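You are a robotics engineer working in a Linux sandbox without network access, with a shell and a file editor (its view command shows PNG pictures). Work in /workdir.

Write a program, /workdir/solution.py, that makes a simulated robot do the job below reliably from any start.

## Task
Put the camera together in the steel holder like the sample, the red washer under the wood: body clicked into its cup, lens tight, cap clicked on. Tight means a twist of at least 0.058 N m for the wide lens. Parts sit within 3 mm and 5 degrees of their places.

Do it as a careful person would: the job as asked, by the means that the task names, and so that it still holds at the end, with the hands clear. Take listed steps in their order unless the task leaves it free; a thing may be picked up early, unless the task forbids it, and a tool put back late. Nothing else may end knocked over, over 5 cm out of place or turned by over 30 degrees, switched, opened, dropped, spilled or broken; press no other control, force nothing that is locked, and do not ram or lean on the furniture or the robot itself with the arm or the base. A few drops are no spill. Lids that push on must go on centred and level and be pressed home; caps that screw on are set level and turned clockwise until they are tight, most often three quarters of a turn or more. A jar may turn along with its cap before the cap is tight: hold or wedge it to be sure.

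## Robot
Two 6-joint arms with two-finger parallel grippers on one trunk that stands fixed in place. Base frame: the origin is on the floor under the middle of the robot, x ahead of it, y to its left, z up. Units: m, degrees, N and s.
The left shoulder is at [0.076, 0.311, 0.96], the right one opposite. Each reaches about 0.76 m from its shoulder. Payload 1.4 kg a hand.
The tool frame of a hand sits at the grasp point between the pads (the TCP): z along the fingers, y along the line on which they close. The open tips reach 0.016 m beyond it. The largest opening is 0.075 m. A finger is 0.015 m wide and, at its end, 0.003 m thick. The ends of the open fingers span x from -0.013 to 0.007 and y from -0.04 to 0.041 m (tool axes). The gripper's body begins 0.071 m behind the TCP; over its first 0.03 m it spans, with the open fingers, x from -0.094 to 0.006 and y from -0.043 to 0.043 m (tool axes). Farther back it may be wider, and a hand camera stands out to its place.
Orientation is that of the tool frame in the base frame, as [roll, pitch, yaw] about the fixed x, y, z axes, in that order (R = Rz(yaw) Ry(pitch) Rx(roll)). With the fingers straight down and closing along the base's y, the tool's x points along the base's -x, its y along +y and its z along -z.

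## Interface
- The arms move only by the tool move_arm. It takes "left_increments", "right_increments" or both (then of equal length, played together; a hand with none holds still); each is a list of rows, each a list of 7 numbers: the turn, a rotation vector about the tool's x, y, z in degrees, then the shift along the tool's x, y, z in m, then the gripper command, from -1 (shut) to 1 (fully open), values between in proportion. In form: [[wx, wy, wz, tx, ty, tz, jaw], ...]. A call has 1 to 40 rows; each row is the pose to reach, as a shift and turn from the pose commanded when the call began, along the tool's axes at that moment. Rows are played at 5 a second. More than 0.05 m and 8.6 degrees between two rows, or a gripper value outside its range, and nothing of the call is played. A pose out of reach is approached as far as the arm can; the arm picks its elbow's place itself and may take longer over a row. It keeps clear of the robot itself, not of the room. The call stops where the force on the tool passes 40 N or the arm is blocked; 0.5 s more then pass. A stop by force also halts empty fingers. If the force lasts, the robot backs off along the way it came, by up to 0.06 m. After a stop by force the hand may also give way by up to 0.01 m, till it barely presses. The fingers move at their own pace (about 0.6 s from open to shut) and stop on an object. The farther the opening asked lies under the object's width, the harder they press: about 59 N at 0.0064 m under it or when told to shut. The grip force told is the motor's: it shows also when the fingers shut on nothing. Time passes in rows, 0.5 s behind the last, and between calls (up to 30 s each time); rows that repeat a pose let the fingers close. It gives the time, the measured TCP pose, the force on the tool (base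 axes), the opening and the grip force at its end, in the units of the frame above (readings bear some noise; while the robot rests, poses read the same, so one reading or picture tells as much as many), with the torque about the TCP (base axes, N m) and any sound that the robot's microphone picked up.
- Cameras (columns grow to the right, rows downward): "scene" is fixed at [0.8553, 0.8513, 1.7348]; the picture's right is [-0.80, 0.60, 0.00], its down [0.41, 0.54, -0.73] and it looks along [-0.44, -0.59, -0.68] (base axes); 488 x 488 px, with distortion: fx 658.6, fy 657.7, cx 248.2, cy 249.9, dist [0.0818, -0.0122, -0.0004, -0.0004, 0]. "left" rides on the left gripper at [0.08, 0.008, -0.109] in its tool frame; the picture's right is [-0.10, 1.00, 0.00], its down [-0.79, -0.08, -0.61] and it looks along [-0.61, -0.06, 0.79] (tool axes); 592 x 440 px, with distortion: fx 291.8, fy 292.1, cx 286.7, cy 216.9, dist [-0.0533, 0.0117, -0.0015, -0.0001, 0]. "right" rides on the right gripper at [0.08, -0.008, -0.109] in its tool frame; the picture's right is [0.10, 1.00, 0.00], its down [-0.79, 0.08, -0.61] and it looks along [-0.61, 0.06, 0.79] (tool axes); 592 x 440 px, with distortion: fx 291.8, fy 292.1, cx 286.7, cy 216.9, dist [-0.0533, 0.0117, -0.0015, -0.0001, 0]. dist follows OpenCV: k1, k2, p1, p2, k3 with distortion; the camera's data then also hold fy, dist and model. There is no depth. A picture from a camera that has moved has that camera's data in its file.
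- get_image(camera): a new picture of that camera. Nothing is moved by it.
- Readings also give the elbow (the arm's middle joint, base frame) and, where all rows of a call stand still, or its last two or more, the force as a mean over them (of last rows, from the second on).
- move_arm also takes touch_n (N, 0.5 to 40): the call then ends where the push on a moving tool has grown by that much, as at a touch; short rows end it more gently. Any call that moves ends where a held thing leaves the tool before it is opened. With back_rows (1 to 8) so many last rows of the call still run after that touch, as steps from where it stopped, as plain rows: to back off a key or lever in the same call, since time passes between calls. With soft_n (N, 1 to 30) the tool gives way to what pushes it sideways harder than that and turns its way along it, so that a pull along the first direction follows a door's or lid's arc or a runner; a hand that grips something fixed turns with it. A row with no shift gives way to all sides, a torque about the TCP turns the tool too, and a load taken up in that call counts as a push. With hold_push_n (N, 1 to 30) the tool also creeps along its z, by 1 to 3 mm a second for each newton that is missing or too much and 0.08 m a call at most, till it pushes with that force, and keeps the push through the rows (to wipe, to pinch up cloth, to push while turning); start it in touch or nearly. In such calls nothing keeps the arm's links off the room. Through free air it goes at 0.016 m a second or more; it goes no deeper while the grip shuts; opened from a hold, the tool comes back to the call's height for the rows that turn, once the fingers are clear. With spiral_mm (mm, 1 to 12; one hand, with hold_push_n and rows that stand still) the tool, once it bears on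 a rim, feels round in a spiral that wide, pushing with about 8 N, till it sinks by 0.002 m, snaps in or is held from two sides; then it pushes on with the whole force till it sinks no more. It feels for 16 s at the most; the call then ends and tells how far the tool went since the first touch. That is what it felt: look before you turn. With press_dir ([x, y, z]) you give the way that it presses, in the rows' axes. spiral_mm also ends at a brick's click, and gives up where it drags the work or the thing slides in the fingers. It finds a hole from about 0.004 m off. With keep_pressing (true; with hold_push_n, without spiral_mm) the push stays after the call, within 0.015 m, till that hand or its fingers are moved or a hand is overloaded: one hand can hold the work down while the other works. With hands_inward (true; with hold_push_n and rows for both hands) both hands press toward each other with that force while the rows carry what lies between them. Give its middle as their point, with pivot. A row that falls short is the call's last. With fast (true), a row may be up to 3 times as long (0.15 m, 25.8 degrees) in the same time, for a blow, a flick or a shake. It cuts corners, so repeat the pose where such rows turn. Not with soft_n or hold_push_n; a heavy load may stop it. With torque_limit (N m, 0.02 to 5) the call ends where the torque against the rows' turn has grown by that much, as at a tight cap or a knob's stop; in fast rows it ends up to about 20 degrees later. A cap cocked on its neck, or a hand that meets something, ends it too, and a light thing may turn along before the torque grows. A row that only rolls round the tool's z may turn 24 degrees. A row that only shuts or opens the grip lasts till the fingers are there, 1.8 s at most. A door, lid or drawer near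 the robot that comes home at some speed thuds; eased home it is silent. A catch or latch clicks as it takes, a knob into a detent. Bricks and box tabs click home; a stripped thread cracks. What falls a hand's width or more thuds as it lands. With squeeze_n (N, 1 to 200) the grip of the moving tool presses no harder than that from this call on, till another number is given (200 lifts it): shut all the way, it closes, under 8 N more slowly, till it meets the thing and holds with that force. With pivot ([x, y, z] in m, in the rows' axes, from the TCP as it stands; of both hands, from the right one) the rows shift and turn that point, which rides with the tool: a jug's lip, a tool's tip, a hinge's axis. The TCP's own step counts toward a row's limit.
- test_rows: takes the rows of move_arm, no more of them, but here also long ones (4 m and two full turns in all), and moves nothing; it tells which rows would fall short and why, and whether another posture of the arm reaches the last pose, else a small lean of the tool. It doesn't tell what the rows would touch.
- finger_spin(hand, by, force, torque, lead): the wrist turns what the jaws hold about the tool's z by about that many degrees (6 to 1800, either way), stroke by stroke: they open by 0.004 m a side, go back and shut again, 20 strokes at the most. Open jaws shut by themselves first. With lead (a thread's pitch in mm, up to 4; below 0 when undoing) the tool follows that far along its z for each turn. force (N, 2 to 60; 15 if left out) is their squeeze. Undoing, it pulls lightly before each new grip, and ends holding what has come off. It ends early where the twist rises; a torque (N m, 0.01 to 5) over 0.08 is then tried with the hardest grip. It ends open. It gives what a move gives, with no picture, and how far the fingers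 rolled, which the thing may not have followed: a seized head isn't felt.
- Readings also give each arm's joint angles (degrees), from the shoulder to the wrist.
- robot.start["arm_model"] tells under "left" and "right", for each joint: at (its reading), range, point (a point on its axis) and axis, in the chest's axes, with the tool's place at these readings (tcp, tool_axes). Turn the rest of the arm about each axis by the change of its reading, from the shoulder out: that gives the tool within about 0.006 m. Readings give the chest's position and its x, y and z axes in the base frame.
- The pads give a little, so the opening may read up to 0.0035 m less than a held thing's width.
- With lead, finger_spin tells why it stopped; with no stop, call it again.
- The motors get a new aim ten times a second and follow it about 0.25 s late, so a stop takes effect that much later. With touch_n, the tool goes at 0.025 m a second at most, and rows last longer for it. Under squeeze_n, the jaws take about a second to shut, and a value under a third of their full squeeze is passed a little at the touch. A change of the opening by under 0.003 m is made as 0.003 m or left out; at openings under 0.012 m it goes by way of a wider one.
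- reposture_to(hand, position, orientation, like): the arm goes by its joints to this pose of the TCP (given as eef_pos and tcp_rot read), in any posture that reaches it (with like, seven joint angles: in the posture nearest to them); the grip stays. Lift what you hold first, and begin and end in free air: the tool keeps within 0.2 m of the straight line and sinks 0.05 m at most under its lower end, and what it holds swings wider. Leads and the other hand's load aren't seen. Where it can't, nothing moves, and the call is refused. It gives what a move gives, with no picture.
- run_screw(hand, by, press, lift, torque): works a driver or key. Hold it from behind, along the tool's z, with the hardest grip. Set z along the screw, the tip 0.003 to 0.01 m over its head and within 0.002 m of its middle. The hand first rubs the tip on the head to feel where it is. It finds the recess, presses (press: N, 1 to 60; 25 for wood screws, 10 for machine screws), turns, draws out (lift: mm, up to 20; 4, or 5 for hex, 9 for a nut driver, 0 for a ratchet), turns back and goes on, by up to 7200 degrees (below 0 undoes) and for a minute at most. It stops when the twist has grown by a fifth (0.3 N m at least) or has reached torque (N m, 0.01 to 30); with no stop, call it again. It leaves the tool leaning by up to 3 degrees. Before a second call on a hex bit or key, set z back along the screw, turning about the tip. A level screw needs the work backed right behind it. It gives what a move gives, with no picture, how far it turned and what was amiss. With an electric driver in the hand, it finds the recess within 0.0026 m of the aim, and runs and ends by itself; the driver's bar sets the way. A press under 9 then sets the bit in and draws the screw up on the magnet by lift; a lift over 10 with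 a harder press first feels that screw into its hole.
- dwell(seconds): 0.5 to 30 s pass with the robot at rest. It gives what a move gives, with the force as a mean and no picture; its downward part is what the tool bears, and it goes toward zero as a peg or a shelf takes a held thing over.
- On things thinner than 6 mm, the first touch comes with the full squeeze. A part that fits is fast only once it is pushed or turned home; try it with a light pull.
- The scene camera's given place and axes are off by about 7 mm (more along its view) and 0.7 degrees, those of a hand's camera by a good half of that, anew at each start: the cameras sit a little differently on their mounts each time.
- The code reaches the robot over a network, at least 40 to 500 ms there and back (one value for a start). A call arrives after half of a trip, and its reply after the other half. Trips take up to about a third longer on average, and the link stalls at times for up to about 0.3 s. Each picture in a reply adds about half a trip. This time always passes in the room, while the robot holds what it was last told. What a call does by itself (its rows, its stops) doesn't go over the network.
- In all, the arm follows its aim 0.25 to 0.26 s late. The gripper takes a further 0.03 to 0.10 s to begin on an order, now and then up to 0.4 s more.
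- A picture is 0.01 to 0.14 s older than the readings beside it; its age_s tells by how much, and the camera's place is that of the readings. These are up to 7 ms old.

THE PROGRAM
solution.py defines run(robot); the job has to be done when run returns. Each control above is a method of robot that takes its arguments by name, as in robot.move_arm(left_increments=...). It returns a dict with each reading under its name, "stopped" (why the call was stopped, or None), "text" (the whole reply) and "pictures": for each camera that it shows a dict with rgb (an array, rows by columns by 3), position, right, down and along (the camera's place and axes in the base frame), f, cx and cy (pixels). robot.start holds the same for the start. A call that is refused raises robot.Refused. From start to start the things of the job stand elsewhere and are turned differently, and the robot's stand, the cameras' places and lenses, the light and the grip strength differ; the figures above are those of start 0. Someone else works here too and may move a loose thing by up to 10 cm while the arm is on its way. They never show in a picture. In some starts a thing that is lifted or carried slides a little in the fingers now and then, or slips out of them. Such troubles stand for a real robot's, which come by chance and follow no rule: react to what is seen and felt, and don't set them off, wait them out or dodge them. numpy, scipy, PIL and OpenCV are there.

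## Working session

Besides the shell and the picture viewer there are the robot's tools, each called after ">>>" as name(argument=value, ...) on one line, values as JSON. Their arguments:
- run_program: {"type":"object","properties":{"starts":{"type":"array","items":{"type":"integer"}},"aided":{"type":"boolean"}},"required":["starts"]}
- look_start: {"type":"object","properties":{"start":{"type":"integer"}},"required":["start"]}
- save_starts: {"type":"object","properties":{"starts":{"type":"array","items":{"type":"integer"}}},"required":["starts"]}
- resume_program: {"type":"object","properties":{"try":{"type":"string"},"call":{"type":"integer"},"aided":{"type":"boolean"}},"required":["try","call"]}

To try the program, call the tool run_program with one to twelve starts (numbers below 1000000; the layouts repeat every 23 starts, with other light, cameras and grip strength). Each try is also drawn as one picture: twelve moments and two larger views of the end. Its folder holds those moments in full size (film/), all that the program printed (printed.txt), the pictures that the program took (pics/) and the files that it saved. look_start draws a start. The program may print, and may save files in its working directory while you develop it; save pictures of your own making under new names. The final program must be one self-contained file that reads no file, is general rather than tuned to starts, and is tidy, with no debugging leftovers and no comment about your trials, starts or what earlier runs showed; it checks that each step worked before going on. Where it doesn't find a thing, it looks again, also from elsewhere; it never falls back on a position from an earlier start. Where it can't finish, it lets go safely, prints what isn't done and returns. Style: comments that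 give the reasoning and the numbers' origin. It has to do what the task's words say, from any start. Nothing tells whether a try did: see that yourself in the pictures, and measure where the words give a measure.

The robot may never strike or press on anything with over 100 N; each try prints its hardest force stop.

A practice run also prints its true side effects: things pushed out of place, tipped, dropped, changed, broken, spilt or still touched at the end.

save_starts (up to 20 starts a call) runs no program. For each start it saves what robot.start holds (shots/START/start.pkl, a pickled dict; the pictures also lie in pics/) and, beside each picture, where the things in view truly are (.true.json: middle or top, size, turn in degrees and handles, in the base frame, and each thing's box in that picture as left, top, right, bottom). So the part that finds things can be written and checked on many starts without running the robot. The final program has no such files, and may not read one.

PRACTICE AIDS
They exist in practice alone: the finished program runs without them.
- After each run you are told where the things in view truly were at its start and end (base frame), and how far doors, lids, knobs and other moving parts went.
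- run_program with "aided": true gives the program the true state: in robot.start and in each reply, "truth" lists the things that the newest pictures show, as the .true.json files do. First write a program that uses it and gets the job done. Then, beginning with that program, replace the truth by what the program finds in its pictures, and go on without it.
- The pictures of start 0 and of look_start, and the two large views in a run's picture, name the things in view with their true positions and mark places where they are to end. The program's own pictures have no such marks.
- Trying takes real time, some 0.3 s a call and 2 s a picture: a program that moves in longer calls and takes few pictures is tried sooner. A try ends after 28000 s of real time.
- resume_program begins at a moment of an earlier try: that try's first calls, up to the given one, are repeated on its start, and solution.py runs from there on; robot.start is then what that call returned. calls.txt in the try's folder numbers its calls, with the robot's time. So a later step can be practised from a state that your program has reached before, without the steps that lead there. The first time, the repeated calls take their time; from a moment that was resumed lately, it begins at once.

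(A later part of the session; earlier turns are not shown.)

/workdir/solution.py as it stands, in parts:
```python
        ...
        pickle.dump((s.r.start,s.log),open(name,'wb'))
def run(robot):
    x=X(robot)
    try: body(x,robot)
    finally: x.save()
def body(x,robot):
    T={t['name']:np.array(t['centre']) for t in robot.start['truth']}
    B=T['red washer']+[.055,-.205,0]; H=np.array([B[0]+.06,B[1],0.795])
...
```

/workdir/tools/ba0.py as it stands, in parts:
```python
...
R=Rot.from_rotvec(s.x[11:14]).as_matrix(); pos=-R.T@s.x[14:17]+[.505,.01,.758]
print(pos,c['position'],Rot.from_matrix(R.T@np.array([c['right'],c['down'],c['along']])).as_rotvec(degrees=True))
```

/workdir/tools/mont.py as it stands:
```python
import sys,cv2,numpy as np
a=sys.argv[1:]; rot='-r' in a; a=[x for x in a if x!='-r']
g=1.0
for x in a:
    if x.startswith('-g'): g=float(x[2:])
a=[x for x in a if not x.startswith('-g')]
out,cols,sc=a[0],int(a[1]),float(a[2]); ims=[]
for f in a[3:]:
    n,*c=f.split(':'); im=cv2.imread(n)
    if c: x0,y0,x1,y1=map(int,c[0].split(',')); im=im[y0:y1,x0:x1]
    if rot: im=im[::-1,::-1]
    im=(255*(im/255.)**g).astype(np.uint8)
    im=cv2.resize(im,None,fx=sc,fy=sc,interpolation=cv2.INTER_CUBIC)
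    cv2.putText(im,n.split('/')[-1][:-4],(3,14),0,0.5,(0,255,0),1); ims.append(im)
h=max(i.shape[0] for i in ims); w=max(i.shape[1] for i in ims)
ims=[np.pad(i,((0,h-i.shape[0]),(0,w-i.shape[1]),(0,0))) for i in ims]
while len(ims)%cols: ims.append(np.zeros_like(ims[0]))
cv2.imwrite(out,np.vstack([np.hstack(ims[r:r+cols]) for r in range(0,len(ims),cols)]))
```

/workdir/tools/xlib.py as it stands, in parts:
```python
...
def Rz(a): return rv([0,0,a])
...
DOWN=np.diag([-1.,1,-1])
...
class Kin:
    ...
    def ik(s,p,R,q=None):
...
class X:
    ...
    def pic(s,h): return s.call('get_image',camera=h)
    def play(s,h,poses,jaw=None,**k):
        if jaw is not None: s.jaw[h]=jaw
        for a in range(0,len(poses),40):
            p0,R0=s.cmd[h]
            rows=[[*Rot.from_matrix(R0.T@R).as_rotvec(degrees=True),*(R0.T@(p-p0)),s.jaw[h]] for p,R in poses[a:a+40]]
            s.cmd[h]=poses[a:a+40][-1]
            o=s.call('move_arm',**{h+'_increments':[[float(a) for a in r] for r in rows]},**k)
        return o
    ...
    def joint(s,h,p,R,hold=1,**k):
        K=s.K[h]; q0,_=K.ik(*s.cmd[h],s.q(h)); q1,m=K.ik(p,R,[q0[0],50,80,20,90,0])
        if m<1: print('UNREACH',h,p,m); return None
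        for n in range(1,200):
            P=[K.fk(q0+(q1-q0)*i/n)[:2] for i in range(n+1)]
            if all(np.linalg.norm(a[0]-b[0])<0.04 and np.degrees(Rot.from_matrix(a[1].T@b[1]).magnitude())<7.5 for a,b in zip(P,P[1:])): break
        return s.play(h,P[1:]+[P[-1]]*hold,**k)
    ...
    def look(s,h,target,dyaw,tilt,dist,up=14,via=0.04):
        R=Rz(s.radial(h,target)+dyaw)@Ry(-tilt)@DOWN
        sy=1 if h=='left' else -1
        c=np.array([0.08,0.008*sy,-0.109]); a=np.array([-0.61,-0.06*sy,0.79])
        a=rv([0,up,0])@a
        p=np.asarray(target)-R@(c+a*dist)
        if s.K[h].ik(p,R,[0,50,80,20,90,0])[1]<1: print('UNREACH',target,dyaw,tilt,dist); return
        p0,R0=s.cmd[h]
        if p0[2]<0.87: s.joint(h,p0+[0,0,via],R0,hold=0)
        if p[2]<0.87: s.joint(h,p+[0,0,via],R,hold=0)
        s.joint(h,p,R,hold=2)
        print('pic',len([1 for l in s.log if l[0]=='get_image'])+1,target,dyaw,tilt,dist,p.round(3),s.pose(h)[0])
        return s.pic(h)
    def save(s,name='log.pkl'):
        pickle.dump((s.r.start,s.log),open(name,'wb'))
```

```bash
cd /workdir && mkdir -p src && cat > src/a_geom.py <<'EOF'
import cv2
import numpy as np
from scipy.spatial.transform import Rotation

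MM = 0.001
DEG = np.pi / 180
UP = np.array([0.0, 0.0, 1.0])


# ---------------------------------------------------------------- poses
# A pose is a 4 x 4 matrix. A twist is a shift and a rotation vector (base axes) about a pose's own origin.

def turn(vector):
    """Rotation matrix of a rotation vector in radians."""
    return cv2.Rodrigues(np.asarray(vector, float))[0]


def turn_of(matrix):
    return Rotation.from_matrix(matrix).as_rotvec()


def about_z(degrees):
    return turn([0, 0, degrees * DEG])


def about_y(degrees):
    return turn([0, degrees * DEG, 0])


def pose(place=(0, 0, 0), axes=np.eye(3)):
    out = np.eye(4)
    out[:3, :3], out[:3, 3] = axes, place
    return out


def inverse(a):
    return pose(-a[:3, :3].T @ a[:3, 3], a[:3, :3].T)


def carry(a, points):
    return np.asarray(points, float) @ a[:3, :3].T + a[:3, 3]


def shifted(a, by):
    return pose(a[:3, 3] + by, a[:3, :3])


def twisted(a, twist):
    return pose(a[:3, 3] + twist[:3], turn(twist[3:]) @ a[:3, :3])


def twist_between(a, b):
    return np.r_[b[:3, 3] - a[:3, 3], turn_of(b[:3, :3] @ a[:3, :3].T)]


def unit(v):
    v = np.asarray(v, float)
    return v / np.maximum(np.linalg.norm(v, axis=-1, keepdims=True), 1e-12)


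def cross_matrix(v):
    return np.array([[0, -v[2], v[1]], [v[2], 0, -v[0]], [-v[1], v[0], 0]])


def heading(v):
    return np.arctan2(v[1], v[0]) / DEG


def wrapped(degrees, period=360):
    return (degrees + period / 2) % period - period / 2


def angle_between(a, b):
    return np.arccos(np.clip(unit(a) @ unit(b), -1, 1)) / DEG


# ---------------------------------------------------------------- shapes

class Solid:
    """A box or a cylinder along z, perhaps with flats and a bore. Sizes are given in mm."""

    def __init__(self, paint, z0, z1, r=0, hx=0, hy=0, bore=0, at=(0, 0), frame=np.eye(4), traced=True):
        self.paint, self.traced = paint, traced
        self.r, self.bore = r * MM, bore * MM
        self.low = np.array([-(hx or r), -(hy or r), z0]) * MM
        self.high = np.array([hx or r, hy or r, z1]) * MM
        self.frame = frame @ pose([at[0] * MM, at[1] * MM, 0])

    def hit(self, eye, rays):
        """How far each ray (own frame) goes before it enters the solid; inf where it misses."""
        with np.errstate(divide="ignore", invalid="ignore"):
            a, b = (self.low - eye) / rays, (self.high - eye) / rays
            near, far = np.minimum(a, b).max(1), np.maximum(a, b).min(1)
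            square = rays[:, 0] ** 2 + rays[:, 1] ** 2
            middle = -(rays[:, :2] @ eye[:2]) / square
            miss = eye[:2] @ eye[:2] - middle ** 2 * square
            if self.r:
                half = np.sqrt((self.r ** 2 - miss) / square)
                near, far = np.maximum(near, middle - half), np.minimum(far, middle + half)
            if self.bore:
                half = np.sqrt((self.bore ** 2 - miss) / square)
                near = np.where(np.abs(near - middle) < half, middle + half, near)
            return np.where((near < far) & (near > 0), near, np.inf)

    def distance(self, points):
        """Distance of points (own frame) from the solid, with its bore taken as filled."""
        out = np.maximum(self.low - points, points - self.high)
        if self.r:
            out[:, 0] = np.maximum(np.hypot(points[:, 0], points[:, 1]) - self.r, out[:, 1])
            out[:, 1] = -1
        return np.linalg.norm(np.maximum(out, 0), axis=1) + np.minimum(out.max(1), 0)

    def edges(self, eye, spacing):
        """Points and tangents on the edges and on the outline as seen from eye (own frame)."""
        points, tangents = [], []

        def line(a, b):
            a, b = np.array(a), np.array(b)
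            count = int(np.clip(np.linalg.norm(b - a) / spacing, 1, 60))
            points.append(a + np.outer((np.arange(count) + 0.5) / count, b - a))
            tangents.append(np.tile(unit(b - a), (count, 1)))

        def circle(radius, z):
            count = int(np.clip(2 * np.pi * radius / spacing, 8, 90))
            angle = np.arange(count) * 2 * np.pi / count
            cos, sin = np.cos(angle), np.sin(angle)
            flat = np.abs(radius * sin) > self.high[1]
            points.append(np.c_[radius * cos, np.clip(radius * sin, self.low[1], self.high[1]), np.full(count, z)])
            tangents.append(unit(np.c_[-sin, np.where(flat, 0, cos), np.zeros(count)]))

        (x0, y0, z0), (x1, y1, z1) = self.low, self.high
        if self.r:
            circle(self.r, z0)
            circle(self.r, z1)
            away = np.hypot(eye[0], eye[1])
            if away > self.r:
                for side in (-1, 1):
                    angle = np.arctan2(eye[1], eye[0]) + side * np.arccos(self.r / away)
                    x, y = self.r * np.cos(angle), self.r * np.sin(angle)
                    if abs(y) <= y1:
                        line((x, y, z0), (x, y, z1))
        else:
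            ring = [(x0, y0), (x1, y0), (x1, y1), (x0, y1)]
            for a, b in zip(ring, ring[1:] + ring[:1]):
                line((*a, z0), (*b, z0))
                line((*a, z1), (*b, z1))
                line((*a, z0), (*a, z1))
        if self.bore:
            circle(self.bore, z0)
            circle(self.bore, z1)
        return np.vstack(points), np.vstack(tangents)


# Typical colours (red, green, blue) of the materials. Only the sense of their differences is used.
PAINTS = {"dark": (50, 50, 53), "black": (10, 10, 10), "steel": (140, 140, 145), "white": (170, 170, 175),
          "table": (170, 125, 90), "wood": (115, 68, 45), "pale": (150, 115, 70), "blue": (45, 75, 155),
          "red": (150, 28, 28), "brass": (185, 135, 40)}
PAINT_INDEX = {name: i for i, name in enumerate(PAINTS)}
# Rows: brightness, red against blue, green against both.
OPPONENT = np.array([[1 / 3, 1 / 3, 1 / 3], [1, 0, -1], [-0.5, 1, -0.5]])


def edge_filters():
    """For each pair of paints the mix of channels that rises from the first to the second, and whether its
    sign can be trusted: between like materials only the light decides which side is brighter."""
    colours = np.array(list(PAINTS.values()), float) @ OPPONENT.T
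    count = len(colours)
    mix, signed = np.zeros((count, count, 3)), np.zeros((count, count), bool)
    for i in range(count):
        for j in range(count):
            step = colours[j] - colours[i]
            dim = min(colours[i, 0], colours[j, 0]) < 80
            step[0] *= (1.0 if abs(step[0]) > 35 else 0.0) if dim else 0.0
            signed[i, j] = np.linalg.norm(step) > 30
            mix[i, j] = unit(step * [1.5, 1, 1]) if signed[i, j] else (1, 0, 0)
    return mix, signed


EDGE_MIX, EDGE_SIGNED = edge_filters()


class Picture:
    """A picture with its lens. The camera's frame is x right, y down, z along the view."""

    def __init__(self, data):
        self.rgb = np.asarray(data["rgb"])
        self.height, self.width = self.rgb.shape[:2]
        self.focal = np.array([data["f"], data.get("fy", data["f"])], float)
        self.centre = np.array([data["cx"], data["cy"]], float)
        self.dist = np.array(data.get("dist", np.zeros(5)), float)
        axes = np.array([data["right"], data["down"], data["along"]], float).T
        self.read = pose(data["position"], Rotation.from_matrix(axes).as_matrix())
        self.channels = cv2.GaussianBlur((self.rgb @ OPPONENT.T).astype(np.float32), (0, 0), 0.7)
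        self.hidden = np.zeros((self.height, self.width), np.uint8)

    def project(self, local):
        """Pixels of points in the camera's frame."""
        k1, k2, p1, p2, k3 = self.dist
        x, y = np.clip(local[:, :2] / np.maximum(local[:, 2:], 1e-3), -3, 3).T
        r2 = x * x + y * y
        gain = 1 + r2 * (k1 + r2 * (k2 + r2 * k3))
        return np.c_[x * gain + 2 * p1 * x * y + p2 * (r2 + 2 * x * x),
                     y * gain + 2 * p2 * x * y + p1 * (r2 + 2 * y * y)] * self.focal + self.centre

    def rays(self, pixels):
        lens = np.array([[self.focal[0], 0, self.centre[0]], [0, self.focal[1], self.centre[1]], [0, 0, 1]])
        flat = cv2.undistortPoints(np.asarray(pixels, float).reshape(-1, 1, 2), lens, self.dist)[:, 0]
        return unit(np.c_[flat, np.ones(len(flat))])

    def shows(self, local, margin=3):
        """Which points (camera frame) fall into the picture and beside the gripper."""
        pixels = self.project(local)
        inside = ((local[:, 2] > 0.02) & (np.abs(local[:, :2]).max(1) < 1.5 * local[:, 2]) & (pixels >= margin).all(1)
                  & (pixels < [self.width - 1 - margin, self.height - 1 - margin]).all(1))
        u, v = np.round(pixels[inside]).astype(int).T
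        inside[inside] = self.hidden[v, u] == 0
        return inside

    def sample(self, pixels, image=None):
        pixels = np.asarray(pixels, np.float32)
        return cv2.remap(self.channels if image is None else image, pixels[..., 0], pixels[..., 1],
                         cv2.INTER_LINEAR, borderMode=cv2.BORDER_REPLICATE)


def cast(scene, eye, rays):
    """Distance and index of the first solid on each ray. scene lists (name, solid, the solid's pose)."""
    depth, index = np.full(len(rays), np.inf), np.full(len(rays), -1)
    for i, (_, solid, frame) in enumerate(scene):
        towards = carry(frame, (solid.low + solid.high) / 2) - eye
        reach = np.linalg.norm(solid.high - solid.low) / 2
        near = np.flatnonzero(towards @ towards - (rays @ towards) ** 2 < reach ** 2)
        if len(near):
            far = solid.hit((eye - frame[:3, 3]) @ frame[:3, :3], rays[near] @ frame[:3, :3])
            first = far < depth[near]
            depth[near[first]], index[near[first]] = far[first], i
    return depth, index


class Outline:
    """The visible edge points of some things in one picture, with the colour step expected at each."""

    def __init__(self, picture, camera, scene, names, spacing=3.5):
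        eye, back = camera[:3, 3], inverse(camera)
        points, tangents, source = [np.zeros((0, 3))], [np.zeros((0, 3))], [np.zeros(0, int)]
        for i, (name, solid, frame) in enumerate(scene):
            if name in names and solid.traced:
                away = np.linalg.norm(frame[:3, 3] - eye)
                p, t = solid.edges(carry(inverse(frame), eye), spacing * away / picture.focal[0])
                points.append(carry(frame, p))
                tangents.append(t @ frame[:3, :3].T)
                source.append(np.full(len(p), i))
        points, tangents, source = np.vstack(points), np.vstack(tangents), np.concatenate(source)
        keep = picture.shows(carry(back, points))
        points, tangents, source = points[keep], tangents[keep], source[keep]
        away = np.linalg.norm(points - eye, axis=1)
        rays = unit(points - eye)
        across = np.cross(rays, tangents)
        # Rays 1.5 px to either side tell the two materials, and whether something in front comes too near.
        aside = unit(across) * 1.5 / picture.focal[0]
        depth, index = cast(scene, eye, unit(np.vstack([rays, rays - aside, rays + aside])))
        depth, index = depth.reshape(3, -1), index.reshape(3, -1)
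        keep = ((depth[0] > away - 0.7 * MM) & (np.linalg.norm(across, axis=1) > 0.25)
                & ((depth[1:] > away - 8 * MM) | (index[1:] == source)).all(0) & (index[1:] == source).any(0))
        paints = np.array([PAINT_INDEX[solid.paint] for _, solid, _ in scene] + [PAINT_INDEX["table"]])
        first, second = paints[index[1:, keep]]
        self.points, self.source = points[keep], source[keep]
        self.owner = np.array([scene[i][0] for i in self.source], str)
        self.mix, self.signed = EDGE_MIX[first, second], EDGE_SIGNED[first, second]
        self.pixels = picture.project(carry(back, self.points))
        along = unit(picture.project(carry(back, self.points + 1e-4 * tangents[keep])) - self.pixels)
        normals = np.c_[-along[:, 1], along[:, 0]]
        beside = picture.project(carry(back, self.points + 0.1 * aside[keep])) - self.pixels
        self.normals = normals * np.sign((normals * beside).sum(1))[:, None]

    def steps(self, picture, pixels, half=1.0):
        """Strength (grey levels a pixel) of the expected step at pixels[point, trial]."""
        offset = half * self.normals[:, None]
        rise = ((picture.sample(pixels + offset) - picture.sample(pixels - offset)) * self.mix[:, None]).sum(2)
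        return np.where(self.signed[:, None], rise, np.abs(rise)) / (2 * half)

    def search(self, picture, reach, shift=(0, 0)):
        """Each point's three strongest steps within reach px along its normal: offsets and weights."""
        offsets = np.arange(-reach - 1, reach + 1.01, 0.5)
        start = self.normals @ np.asarray(shift, float)
        trial = self.pixels[:, None] + np.asarray(shift) + offsets[:, None] * self.normals[:, None]
        strength = self.steps(picture, trial)
        before, here, after = strength[:, :-2], strength[:, 1:-1], strength[:, 2:]
        peak = np.where((here > before) & (here >= after), here, 0)
        best = np.argsort(-peak, axis=1)[:, :3]
        before, here, after, peak = (np.take_along_axis(a, best, 1) for a in (before, here, after, peak))
        fine = np.clip((after - before) / (2 * np.maximum(2 * here - before - after, 1e-6)), -0.5, 0.5)
        # Grain makes steps of about one grey level a pixel; from six on a step is surely an edge.
        weight = np.clip((peak - 1.2) / 5, 0, 1) * (peak / np.maximum(peak.max(1, keepdims=True), 1e-6)).clip(0) ** 0.5
        return start[:, None] + offsets[best + 1] + 0.5 * fine, weight
EOF
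cat > tools/geo.py <<'EOF'
# offline: fit shape parameters + per-picture camera poses
import sys; sys.path.insert(0,'src'); sys.path.insert(0,'tools')
from a_geom import *
import pickle,json
np.set_printoptions(precision=2,suppress=True,linewidth=200)
PAR=dict(tp=10.5,bx=25.,by=25.,hb=23.,ui=16.6,uo=24.,uy=9.7,hu=51.5,px=29.2,py=45.5,pr=3.5,ph=73.,pock=16.5,
 sx=50.,sy=120.,sr=15.,sb=11.,sh=24.,wpr=11.5,ppr=8.5,wb=12.,pb=9.,
 cr=15.5,cb=11.,ch=36.,woodb=12.,
 b0=-39.5,b1=-15.,b2=-10.,b3=25.,b4=39.5,rp=10.,rf=17.5,ff=15.5,rb=11.,rt=8.,
 capr=17.5,caph=12.,lr=15.,lh=12.,
 smx=0.,smy=-5.,smt=10.)
try: PAR.update(json.load(open('tools/par.json')))
except FileNotFoundError: pass
def shapes(P):
    globals().update(P)
    S={}
    S['camera holder']=[Solid('steel',-37,tp-37,hx=60,hy=42),Solid('steel',tp-37,hb-37,hx=by,hy=bx,bore=pock)]+\
      [Solid('steel',hb-37,hu-37,hx=uy,hy=(uo-ui)/2,at=(0,s*(uo+ui)/2)) for s in(-1,1)]+[Solid('steel',tp-37,ph-37,r=pr,at=(s*py,px)) for s in(-1,1)]
    S['white kit board']=[Solid('white',-16,-8,hx=300,hy=125),Solid('steel',-8,sh-8,r=sr,bore=sb,at=(-sy,sx)),Solid('steel',-8,3,r=wpr,at=(-205,-55),traced=False),Solid('steel',-8,3,r=ppr,at=(-210,40),traced=False)]
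    S['red washer']=[Solid('red',-2,2,r=19,bore=wb)]
    S['brass plate']=[Solid('brass',-2,2,r=23,bore=pb)]
    S['grooved cup']=[Solid('dark',-18,ch-18,r=cr,bore=cb)]
    S['door piece']=[Solid('wood',-17.5,17.5,hx=55,hy=25,bore=woodb)]
    S['lens cap']=[Solid('blue',-6,caph-6,r=capr)]
    S['wide lens']=[Solid('dark',-8.5,lh-8.5,r=lr)]
    S['camera sample']=[Solid('pale',-30,smt-30,hx=70,hy=70),Solid('wood',smt-30,30,hx=17.5,hy=55,at=(-smy,smx))]
    S['camera body']=[Solid('dark',b0,b1,r=rp),Solid('dark',b1,b2,r=rf,hy=ff),Solid('dark',b2,b3,r=rb),Solid('black',b3,b4,r=rt)]
    return S
def truepose(t):
    return pose(t['centre'],about_z(t['yaw'])@turn([t['tilt']*DEG,0,0]))
def scene(S,T): return [(n,s,T[n]@s.frame) for n in S if n in T for s in S[n]]
def draw(pic,o,out=None,sc=2,off=None):
    im=cv2.resize(np.ascontiguousarray((255*(pic.rgb[...,::-1]/255.)**.7).astype(np.uint8)),None,fx=sc,fy=sc,interpolation=cv2.INTER_CUBIC)
    for i,p in enumerate(o.pixels):
        u,v=((p+.5)*sc-.5).round().astype(int); cv2.circle(im,(u,v),1,(0,255,0) if off is None or off[i] else (0,0,255),-1)
    if out: cv2.imwrite(out,im)
    return im
def pics(run,cams=('left','right')):
    st,log=pickle.load(open(run+'/log.pkl','rb')); last=st; T={}; out=[]
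    for t in st['truth']:
        if 'size' in t: T[t['name']]=truepose(t)
    for i,l in enumerate(log):
        o=l[2]
        if 'left_eef_pos' in o: last=o
        for t in o.get('truth',[]):
            if 'size' in t: T[t['name']]=truepose(t)
        for c,d in o['pictures'].items():
            if c in cams: out.append(dict(i=i+1,cam=c,pic=Picture(d),T=dict(T),read=last,st=st))
    return out
EOF
cat > tools/t1.py <<'EOF'
from geo import *
V=pics('runs/005_start13')[:9]+pics('runs/007_start5')[:1]
S=shapes(PAR); ims=[]
for v in [V[0],V[4],V[7],V[9]]:
    o=Outline(v['pic'],v['pic'].read,scene(S,v['T']),set(S))
    ims.append(draw(v['pic'],o,sc=1.5)[::-1,::-1])
cv2.imwrite('view/a.png',np.vstack([np.hstack(ims[:2]),np.hstack(ims[2:])]))
EOF
PYTHONPATH=tools python3 tools/t1.py
```

```text
Traceback (most recent call last):
  File "/workdir/tools/t1.py", line 1, in <module>
    from geo import *
  File "/workdir/tools/geo.py", line 3, in <module>
    from a_geom import *
  File "/workdir/src/a_geom.py", line 1, in <module>
    import cv2
ModuleNotFoundError: No module named 'cv2'
```

View /workdir/view/a.png

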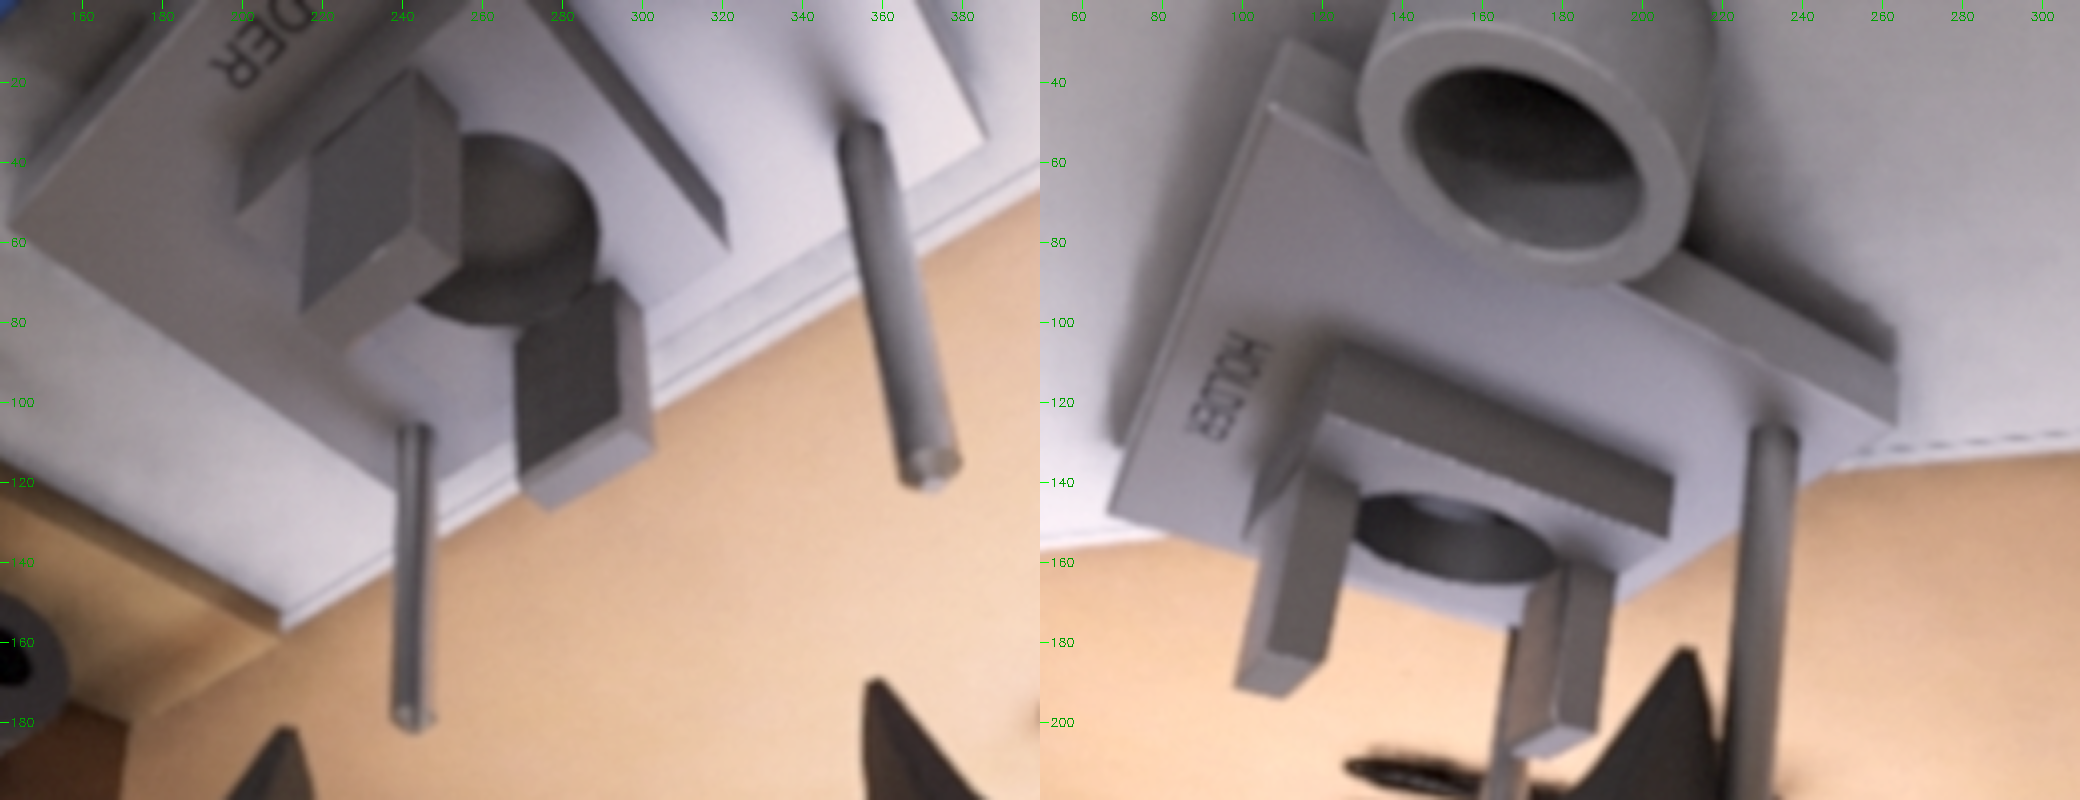

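```bash
cd /workdir; python3 tools/t1.py
```

```text
(no output)
```

View /workdir/view/a.png

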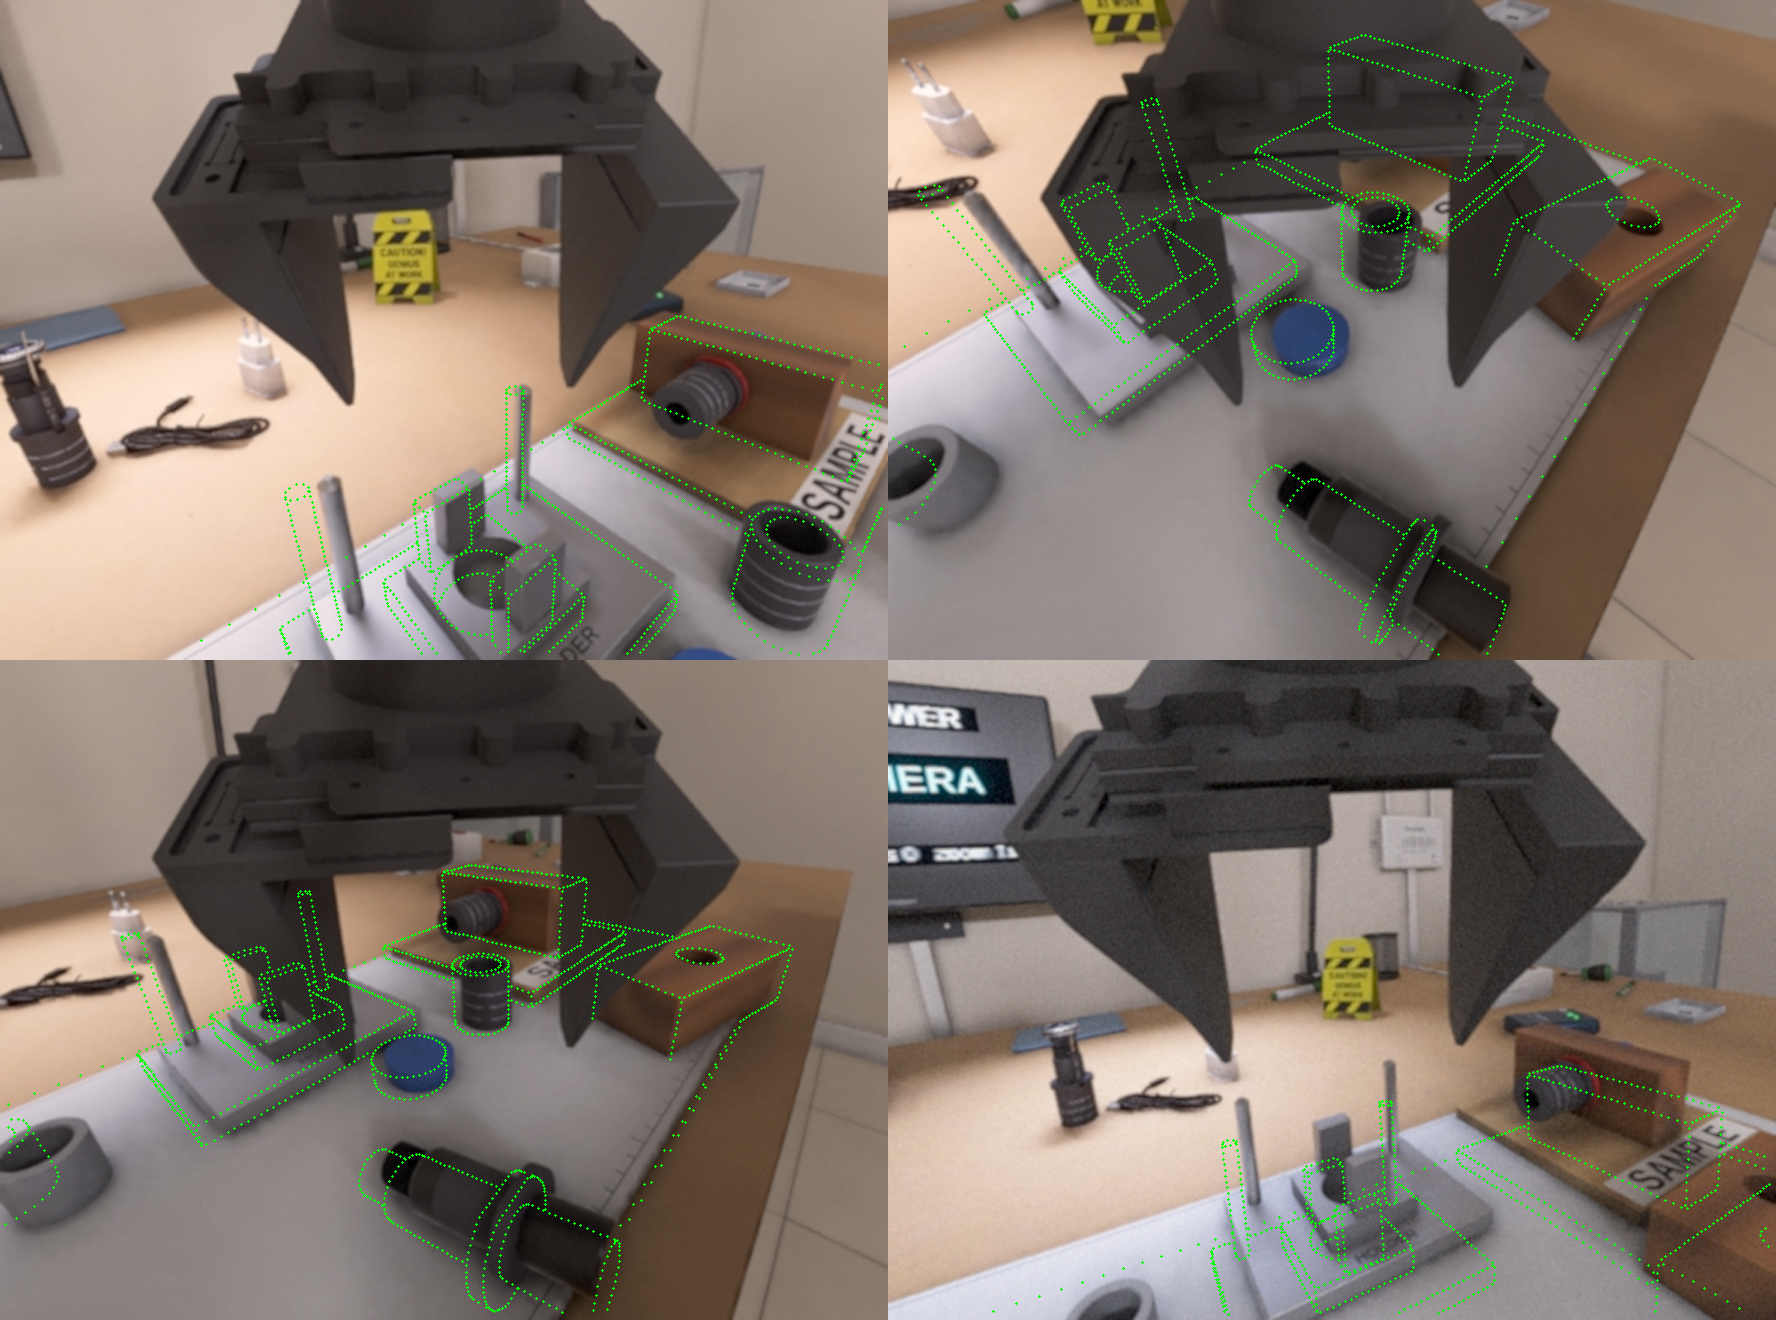

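```bash
cd /workdir && python3 - <<'EOF'
s=open('tools/xlib.py').read()
a=s.index("        if s.K[h].ik(p,R,[0,50,80,20,90,0])[1]<1"); b=s.index("        print('pic'")
s=s[:a]+'''        K=s.K[h]; g=[0,50,80,20,90,0]
        def above(p,R):
            b=np.r_[(K.P[0]-p)[:2],0]; b/=np.linalg.norm(b)
            for d in (0,.02,.04,.06):
                pp=np.array([p[0],p[1],max(p[2],0.9)])+b*d
                if K.ik(pp,R,g)[1]>1: return pp
        if K.ik(p,R,g)[1]<1 or above(p,R) is None: print('UNREACH',target,dyaw,tilt,dist); return
        p0,R0=s.cmd[h]
        if p0[2]<0.9: s.joint(h,above(p0,R0),R0,hold=0)
        if p[2]<0.9: s.joint(h,above(p,R),R,hold=0)
        s.joint(h,p,R,hold=2)
'''+s[b:]
s+='''
def run(robot):
    x=X(robot)
    try: body(x,robot)
    finally: x.save()
'''
open('tools/xlib.py','w').write(s)
EOF
cat tools/xlib.py > solution.py; cat >> solution.py <<'EOF'
def body(x,robot):
    T={t['name']:np.array(t['centre']) for t in robot.start['truth']}
    B=T['red washer']+[.055,-.205,0]; H=np.array([B[0]+.06,B[1],0.795])
    for h,sg in (('right',-1),('left',1)):
        x.joint(h,np.array([0.44,sg*0.45,0.89]),Rz(sg*20)@DOWN)
        for j in (1,0.5,0,-0.5,-1,1):
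            x.play(h,[x.cmd[h]]*5,jaw=j); print(x.last[h+'_width']); x.pic(h)
        x.joint(h,np.array([0.25,sg*0.45,0.98]),Rz(sg*30)@DOWN)
    L='left'
    x.look(L,H,0,35,0.19,20)
    x.look(L,H,30,35,0.2,18)
    x.look(L,H,-30,35,0.2,18)
    x.look(L,H+[0,0.1,-0.02],0,25,0.2,18)
    for n in ['wide lens','grooved cup','camera body','lens cap','red washer','brass plate']:
        x.look(L,T[n],0,20,0.16,25)
        x.look(L,T[n],20,45,0.15,22)
    x.joint(L,x.cmd[L][0]+[0,0,0.08],x.cmd[L][1])
    x.joint(L,np.array([0.25,0.45,0.98]),Rz(30)@DOWN)
    L='right'
    x.look(L,T['camera sample'],0,25,0.22,18)
    x.look(L,T['camera sample'],-20,35,0.2,22)
    x.look(L,T['door piece'],0,10,0.18,22)
    x.look(L,T['door piece'],0,40,0.18,20)
    x.look(L,H,0,40,0.2,20)
    x.look(L,H,-30,45,0.2,20)
    x.look(L,T['wide lens'],0,20,0.16,25)
    x.pic('scene')
EOF
```

```text
(no output)
```

>>> run_program(starts=[11], aided=true)

```text
start 11: the program ran to its end; ended at 186 s after 121 calls; force stops 0; side effects: none; picture: runs/008_start11/film.png
truly, at the start (base frame, m): grooved cup middle [0.464, 0.348, 0.776], turned 12.0 degrees; red washer middle [0.39, 0.265, 0.767], turned -90.0 degrees; door piece middle [0.372, -0.15, 0.775], turned -104.0 degrees; brass plate middle [0.485, 0.27, 0.767], turned -90.0 degrees; camera body middle [0.532, 0.188, 0.772], turned 25.0 degrees; wide lens middle [0.387, -0.019, 0.766], turned -105.0 degrees; lens cap middle [0.331, 0.115, 0.764], turned -151.0 degrees; white kit board middle [0.445, 0.06, 0.766], turned -90.0 degrees; camera sample middle [0.493, -0.13, 0.788], turned -90.0 degrees; camera holder middle [0.505, 0.06, 0.795], turned -90.0 degrees; left mouse button middle [0.587,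 0.469, 0.763], turned to -0.0 degrees (shut 0.0, open 2.0); computer mouse middle [0.612, 0.45, 0.762], turned 120.0 degrees; right mouse button middle [0.607, 0.482, 0.763], turned to -0.0 degrees (shut 0.0, open 2.0)
truly, at the end (base frame, m): grooved cup middle [0.464, 0.348, 0.776], turned 12.0 degrees; red washer middle [0.39, 0.265, 0.767], turned -90.0 degrees; door piece middle [0.363, -0.179, 0.775], turned -105.0 degrees; brass plate middle [0.485, 0.27, 0.767], turned -90.0 degrees; camera body middle [0.532, 0.188, 0.772], turned 25.0 degrees; wide lens middle [0.387, -0.019, 0.766], turned -105.0 degrees; lens cap middle [0.331, 0.115, 0.764], turned -151.0 degrees; white kit board middle [0.445, 0.06, 0.766], turned -90.0 degrees; camera holder middle [0.505, 0.06, 0.795], turned -90.0 degrees; camera sample middle [0.493, -0.13, 0.788], turned -90.0 degrees; usb cable middle [0.737, 0.133, 0.755]; twist tie middle [0.744, 0.138, 0.756]; usb charger middle [0.78, 0.073, 0.782], turned -163.0 degrees; big usb plug middle [0.753, 0.167, 0.754], turned -19.0 degrees; left mouse button middle [0.587, 0.469, 0.763], turned to -0.0 degrees (shut 0.0, open 2.0); scroll wheel middle [0.594, 0.481, 0.764], turned to -0.0 degrees (shut 0.0, open 360.0)
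truly, parts that move: left mouse button turns from 0 (shut) to 2 (open) degrees: -0 at the start, -0 to -0 on the way, -0 at the end; right mouse button turns from 0 (shut) to 2 (open) degrees: -0 at the start, -0 to -0 on the way, -0 at the end; mains switch turns from -11 (shut) to 11 (open) degrees: -11 at the start, -11 to -11 on the way, -11 at the end; power bank button slides from 0 (shut) to 2 (open) mm: -0 at the start, -0 to -0 on the way, -0 at the end; left alt key slides from 0 (shut) to 2 (open) mm: -0 at the start, -0 to -0 on the way, -0 at the end; menu key slides from 0 (shut) to 2 (open) mm: -0 at the start, -0 to -0 on the way, -0 at the end; function key slides from 0 (shut) to 2 (open) mm: -0 at the start, -0 to -0 on the way, -0 at the end; left control key slides from 0 (shut) to 2 (open) mm: -0 at the start, -0 to -0 on the way, -0 at the end
0.075
0.0559
0.0379
0.0191
0.0
0.075
0.075
0.0559
0.0379
0.0191
0.0
0.075
pic 13 [0.505 0.06  0.795] 0 35 0.19 [0.487 0.074 0.867] [0.4884 0.0727 0.8733]
pic 14 [0.505 0.06  0.795] 30 35 0.2 [0.47  0.063 0.867] [0.4733 0.063  0.8777]
pic 15 [0.505 0.06  0.795] -30 35 0.2 [0.49  0.092 0.867] [0.4918 0.0894 0.8751]
pic 16 [0.505 0.16  0.775] 0 25 0.2 [0.485 0.17  0.852] [0.4883 0.1673 0.8592]
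pic 17 [ 0.387 -0.019  0.766] 0 20 0.16 [ 0.407 -0.036  0.825] [ 0.4099 -0.0396  0.8325]
pic 18 [ 0.387 -0.019  0.766] 20 45 0.15 [ 0.39  -0.019  0.819] [ 0.3922 -0.0214  0.8247]
pic 19 [0.464 0.348 0.776] 0 20 0.16 [0.49  0.353 0.835] [0.4926 0.3528 0.8416]
pic 20 [0.464 0.348 0.776] 20 45 0.15 [0.466 0.35  0.829] [0.4688 0.3514 0.8352]
pic 21 [0.532 0.188 0.772] 0 20 0.16 [0.558 0.183 0.831] [0.5608 0.1837 0.8399]
pic 22 [0.532 0.188 0.772] 20 45 0.15 [0.535 0.189 0.825] [0.5377 0.1895 0.8323]
pic 23 [0.331 0.115 0.764] 0 20 0.16 [0.354 0.102 0.823] [0.3572 0.1013 0.8314]
pic 24 [0.331 0.115 0.764] 20 45 0.15 [0.334 0.115 0.817] [0.3379 0.1127 0.8216]
pic 25 [0.39  0.265 0.767] 0 20 0.16 [0.416 0.264 0.826] [0.4205 0.2645 0.8324]
pic 26 [0.39  0.265 0.767] 20 45 0.15 [0.393 0.267 0.82 ] [0.3967 0.2659 0.8229]
pic 27 [0.485 0.27  0.767] 0 20 0.16 [0.511 0.27  0.826] [0.5138 0.2684 0.834 ]
pic 28 [0.485 0.27  0.767] 20 45 0.15 [0.488 0.272 0.82 ] [0.4923 0.2724 0.8267]
pic 29 [ 0.493 -0.13   0.788] 0 25 0.22 [ 0.462 -0.148  0.879] [ 0.4631 -0.1465  0.8868]
pic 30 [ 0.493 -0.13   0.788] -20 35 0.2 [ 0.467 -0.135  0.871] [ 0.4696 -0.1343  0.8815]
pic 31 [ 0.372 -0.15   0.775] 0 10 0.18 [ 0.391 -0.144  0.843] [ 0.3924 -0.1447  0.8493]
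pic 32 [ 0.372 -0.15   0.775] 0 40 0.18 [ 0.355 -0.161  0.839] [ 0.3581 -0.1605  0.8436]
pic 33 [0.505 0.06  0.795] 0 40 0.2 [0.478 0.033 0.87 ] [0.4824 0.0318 0.8796]
pic 34 [0.505 0.06  0.795] -30 45 0.2 [0.462 0.049 0.866] [0.466  0.0514 0.8783]
pic 35 [ 0.387 -0.019  0.766] 0 20 0.16 [ 0.408 -0.003  0.825] [ 0.4088 -0.0012  0.8333]
```

```bash
cd /workdir && P=runs/008_start11/pics; F=($(ls $P/*.png | tail -n +4)); python3 tools/mont.py view/a.png 4 0.85 -r -g0.7 ${F[0]} ${F[2]} ${F[3]} ${F[4]} ${F[6]} ${F[10]} ${F[16]} ${F[17]} ${F[19]} ${F[23]} ${F[25]} ${F[26]}; python3 -c "
import pickle
st,log=pickle.load(open('runs/008_start11/log.pkl','rb'))
last=None
for i,l in enumerate(log):
    for t in l[2].get('truth',[]):
        if t['name']=='door piece' and t['centre']!=last: last=t['centre']; print(i+1,l[0],last)
for i,l in enumerate(log):
    if l[0]=='move_arm' and 'right_increments' in l[1] and i>90: print(i+1,l[2]['right_eef_pos'],l[2]['right_tcp_rot'],end=' | ')
"
```

```text
1 move_arm [0.372, -0.15, 0.775]
103 move_arm [0.363, -0.179, 0.775]
94 [0.4566, -0.1494, 0.9022] [-179.9, 24.5, -158.3] | 95 [0.4631, -0.1465, 0.8868] [-180.0, 25.7, -158.2] | 97 [0.4586, -0.1484, 0.8939] [-180.0, 24.0, -158.2] | 98 [0.4672, -0.1353, 0.8966] [-179.7, 34.2, -178.0] | 99 [0.4696, -0.1343, 0.8815] [179.4, 36.0, -178.5] | 101 [0.4624, -0.1374, 0.8876] [-179.3, 33.4, -177.7] | 102 [0.3902, -0.147, 0.9005] [-179.7, 10.1, -154.8] | 103 [0.3924, -0.1447, 0.8493] [-179.6, 10.7, -154.7] | 105 [0.3871, -0.147, 0.8932] [-179.6, 8.8, -154.6] | 106 [0.356, -0.1611, 0.9] [-180.0, 39.3, -154.6] | 107 [0.3581, -0.1605, 0.8436] [-179.9, 40.6, -154.6] | 109 [0.3532, -0.1634, 0.8951] [-179.9, 39.4, -154.6] | 110 [0.4798, 0.0288, 0.9036] [179.8, 40.4, -141.6] | 111 [0.4824, 0.0318, 0.8796]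 [179.8, 40.7, -141.6] | 113 [0.4759, 0.0262, 0.8841] [179.7, 37.8, -141.6] | 114 [0.4623, 0.0466, 0.8948] [-179.1, 44.3, -169.9] | 115 [0.466, 0.0514, 0.8783] [179.3, 45.8, -171.0] | 117 [0.459, 0.0436, 0.8811] [-178.1, 43.0, -169.3] | 118 [0.4049, -0.0047, 0.8894] [-179.8, 18.8, -139.5] | 119 [0.4088, -0.0012, 0.8333] [-179.8, 20.7, -139.5] | 
```

View /workdir/view/a.png

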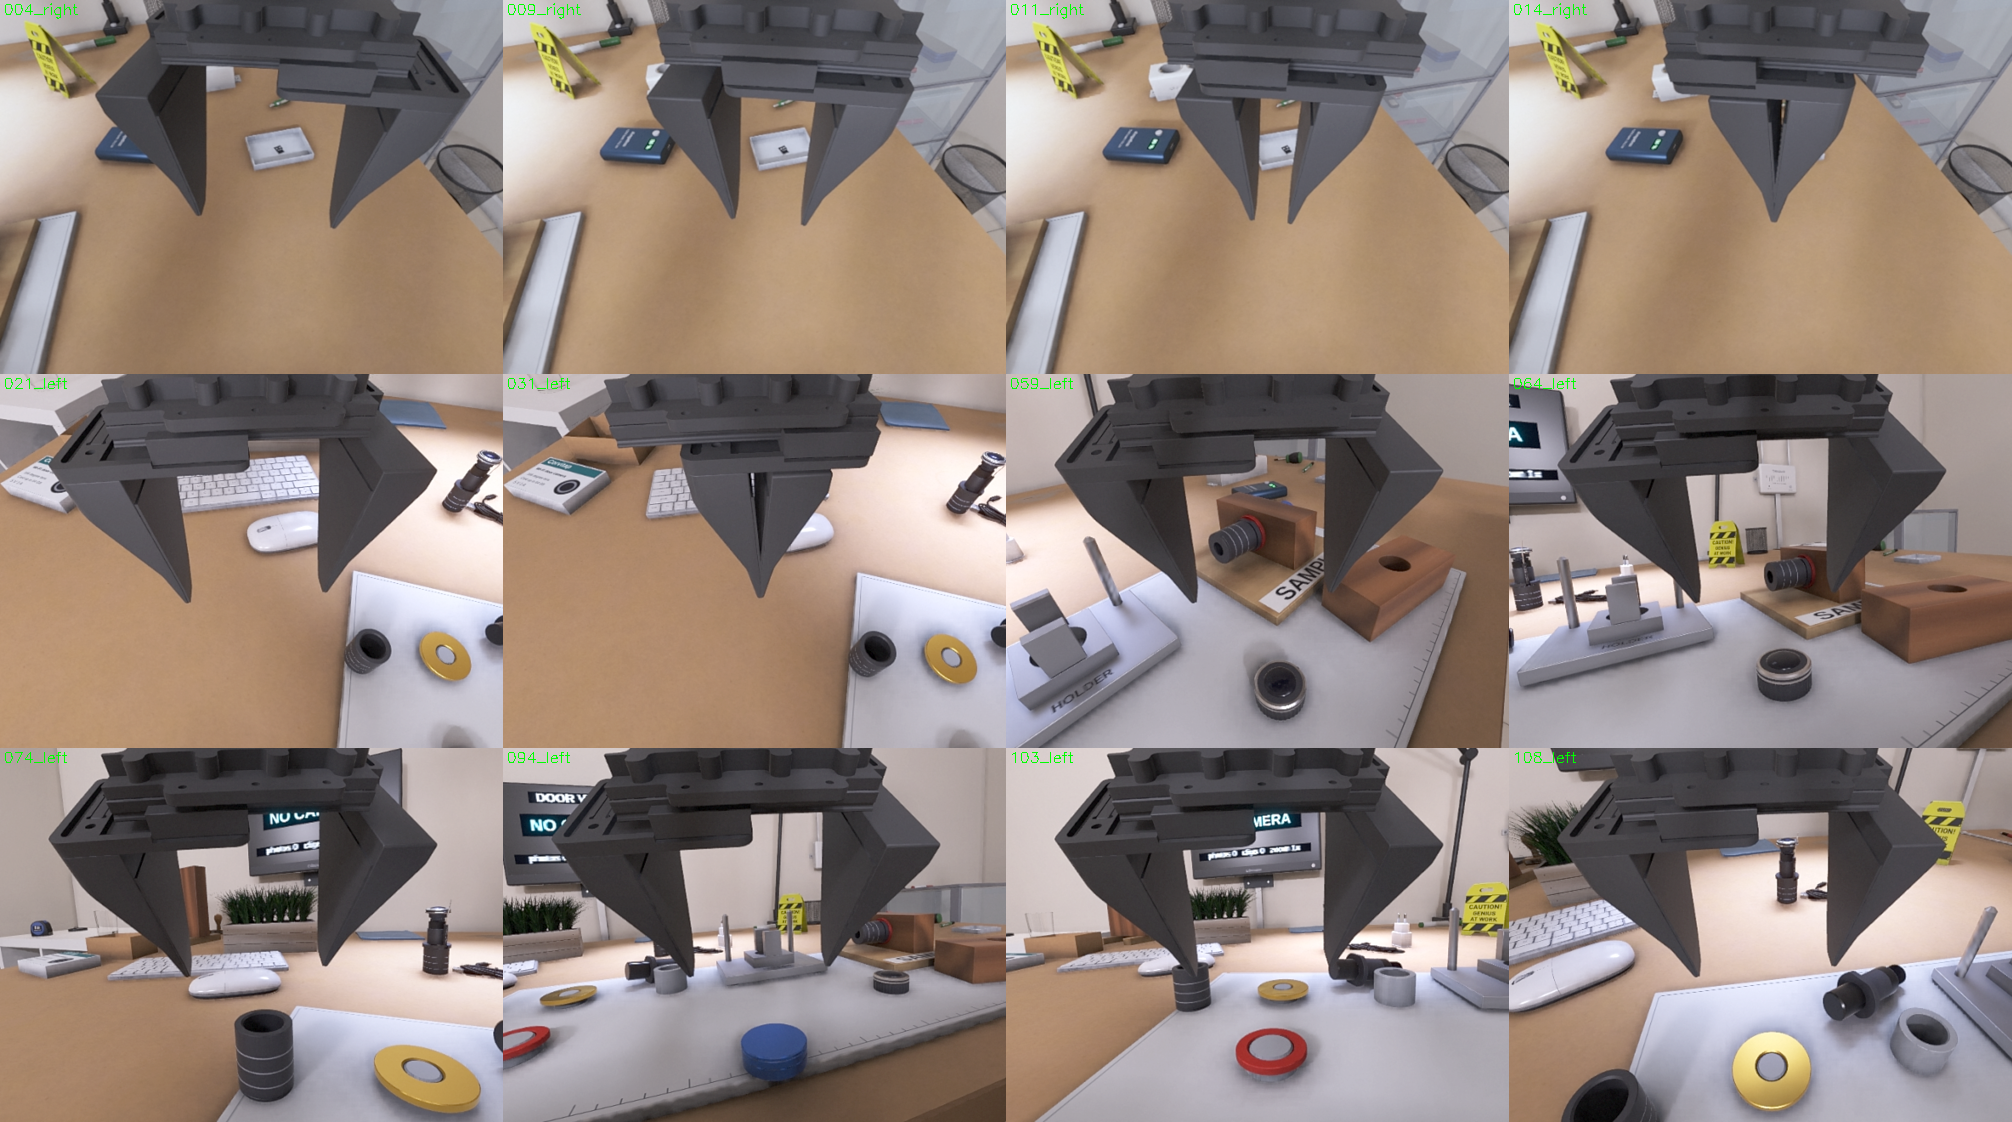

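```bash
cd /workdir && P=runs/008_start11/pics; python3 - <<'EOF'
import cv2,numpy as np
P='runs/008_start11/pics/'
def grid(f,box,sc,g=.7):
    im=cv2.imread(P+f); x0,y0,x1,y1=box
    im=(255*(im/255.)**g).astype(np.uint8)
    c=cv2.resize(im[y0:y1,x0:x1],None,fx=sc,fy=sc,interpolation=cv2.INTER_CUBIC)
    return c
a=[grid(f,b,5)[::-1,::-1] for f,b in [('059_left.png',(220,20,320,120)),('064_left.png',(218,35,318,135)),('103_left.png',(230,35,330,135)),('094_left.png',(225,30,325,130))]]
b=[grid('021_left.png',(60,150,560,400),2,.5),grid('004_right.png',(20,150,520,400),2,.5)]
cv2.imwrite('view/a.png',np.vstack([np.hstack(a),np.hstack(b)]))
EOF
```

```text
(no output)
```

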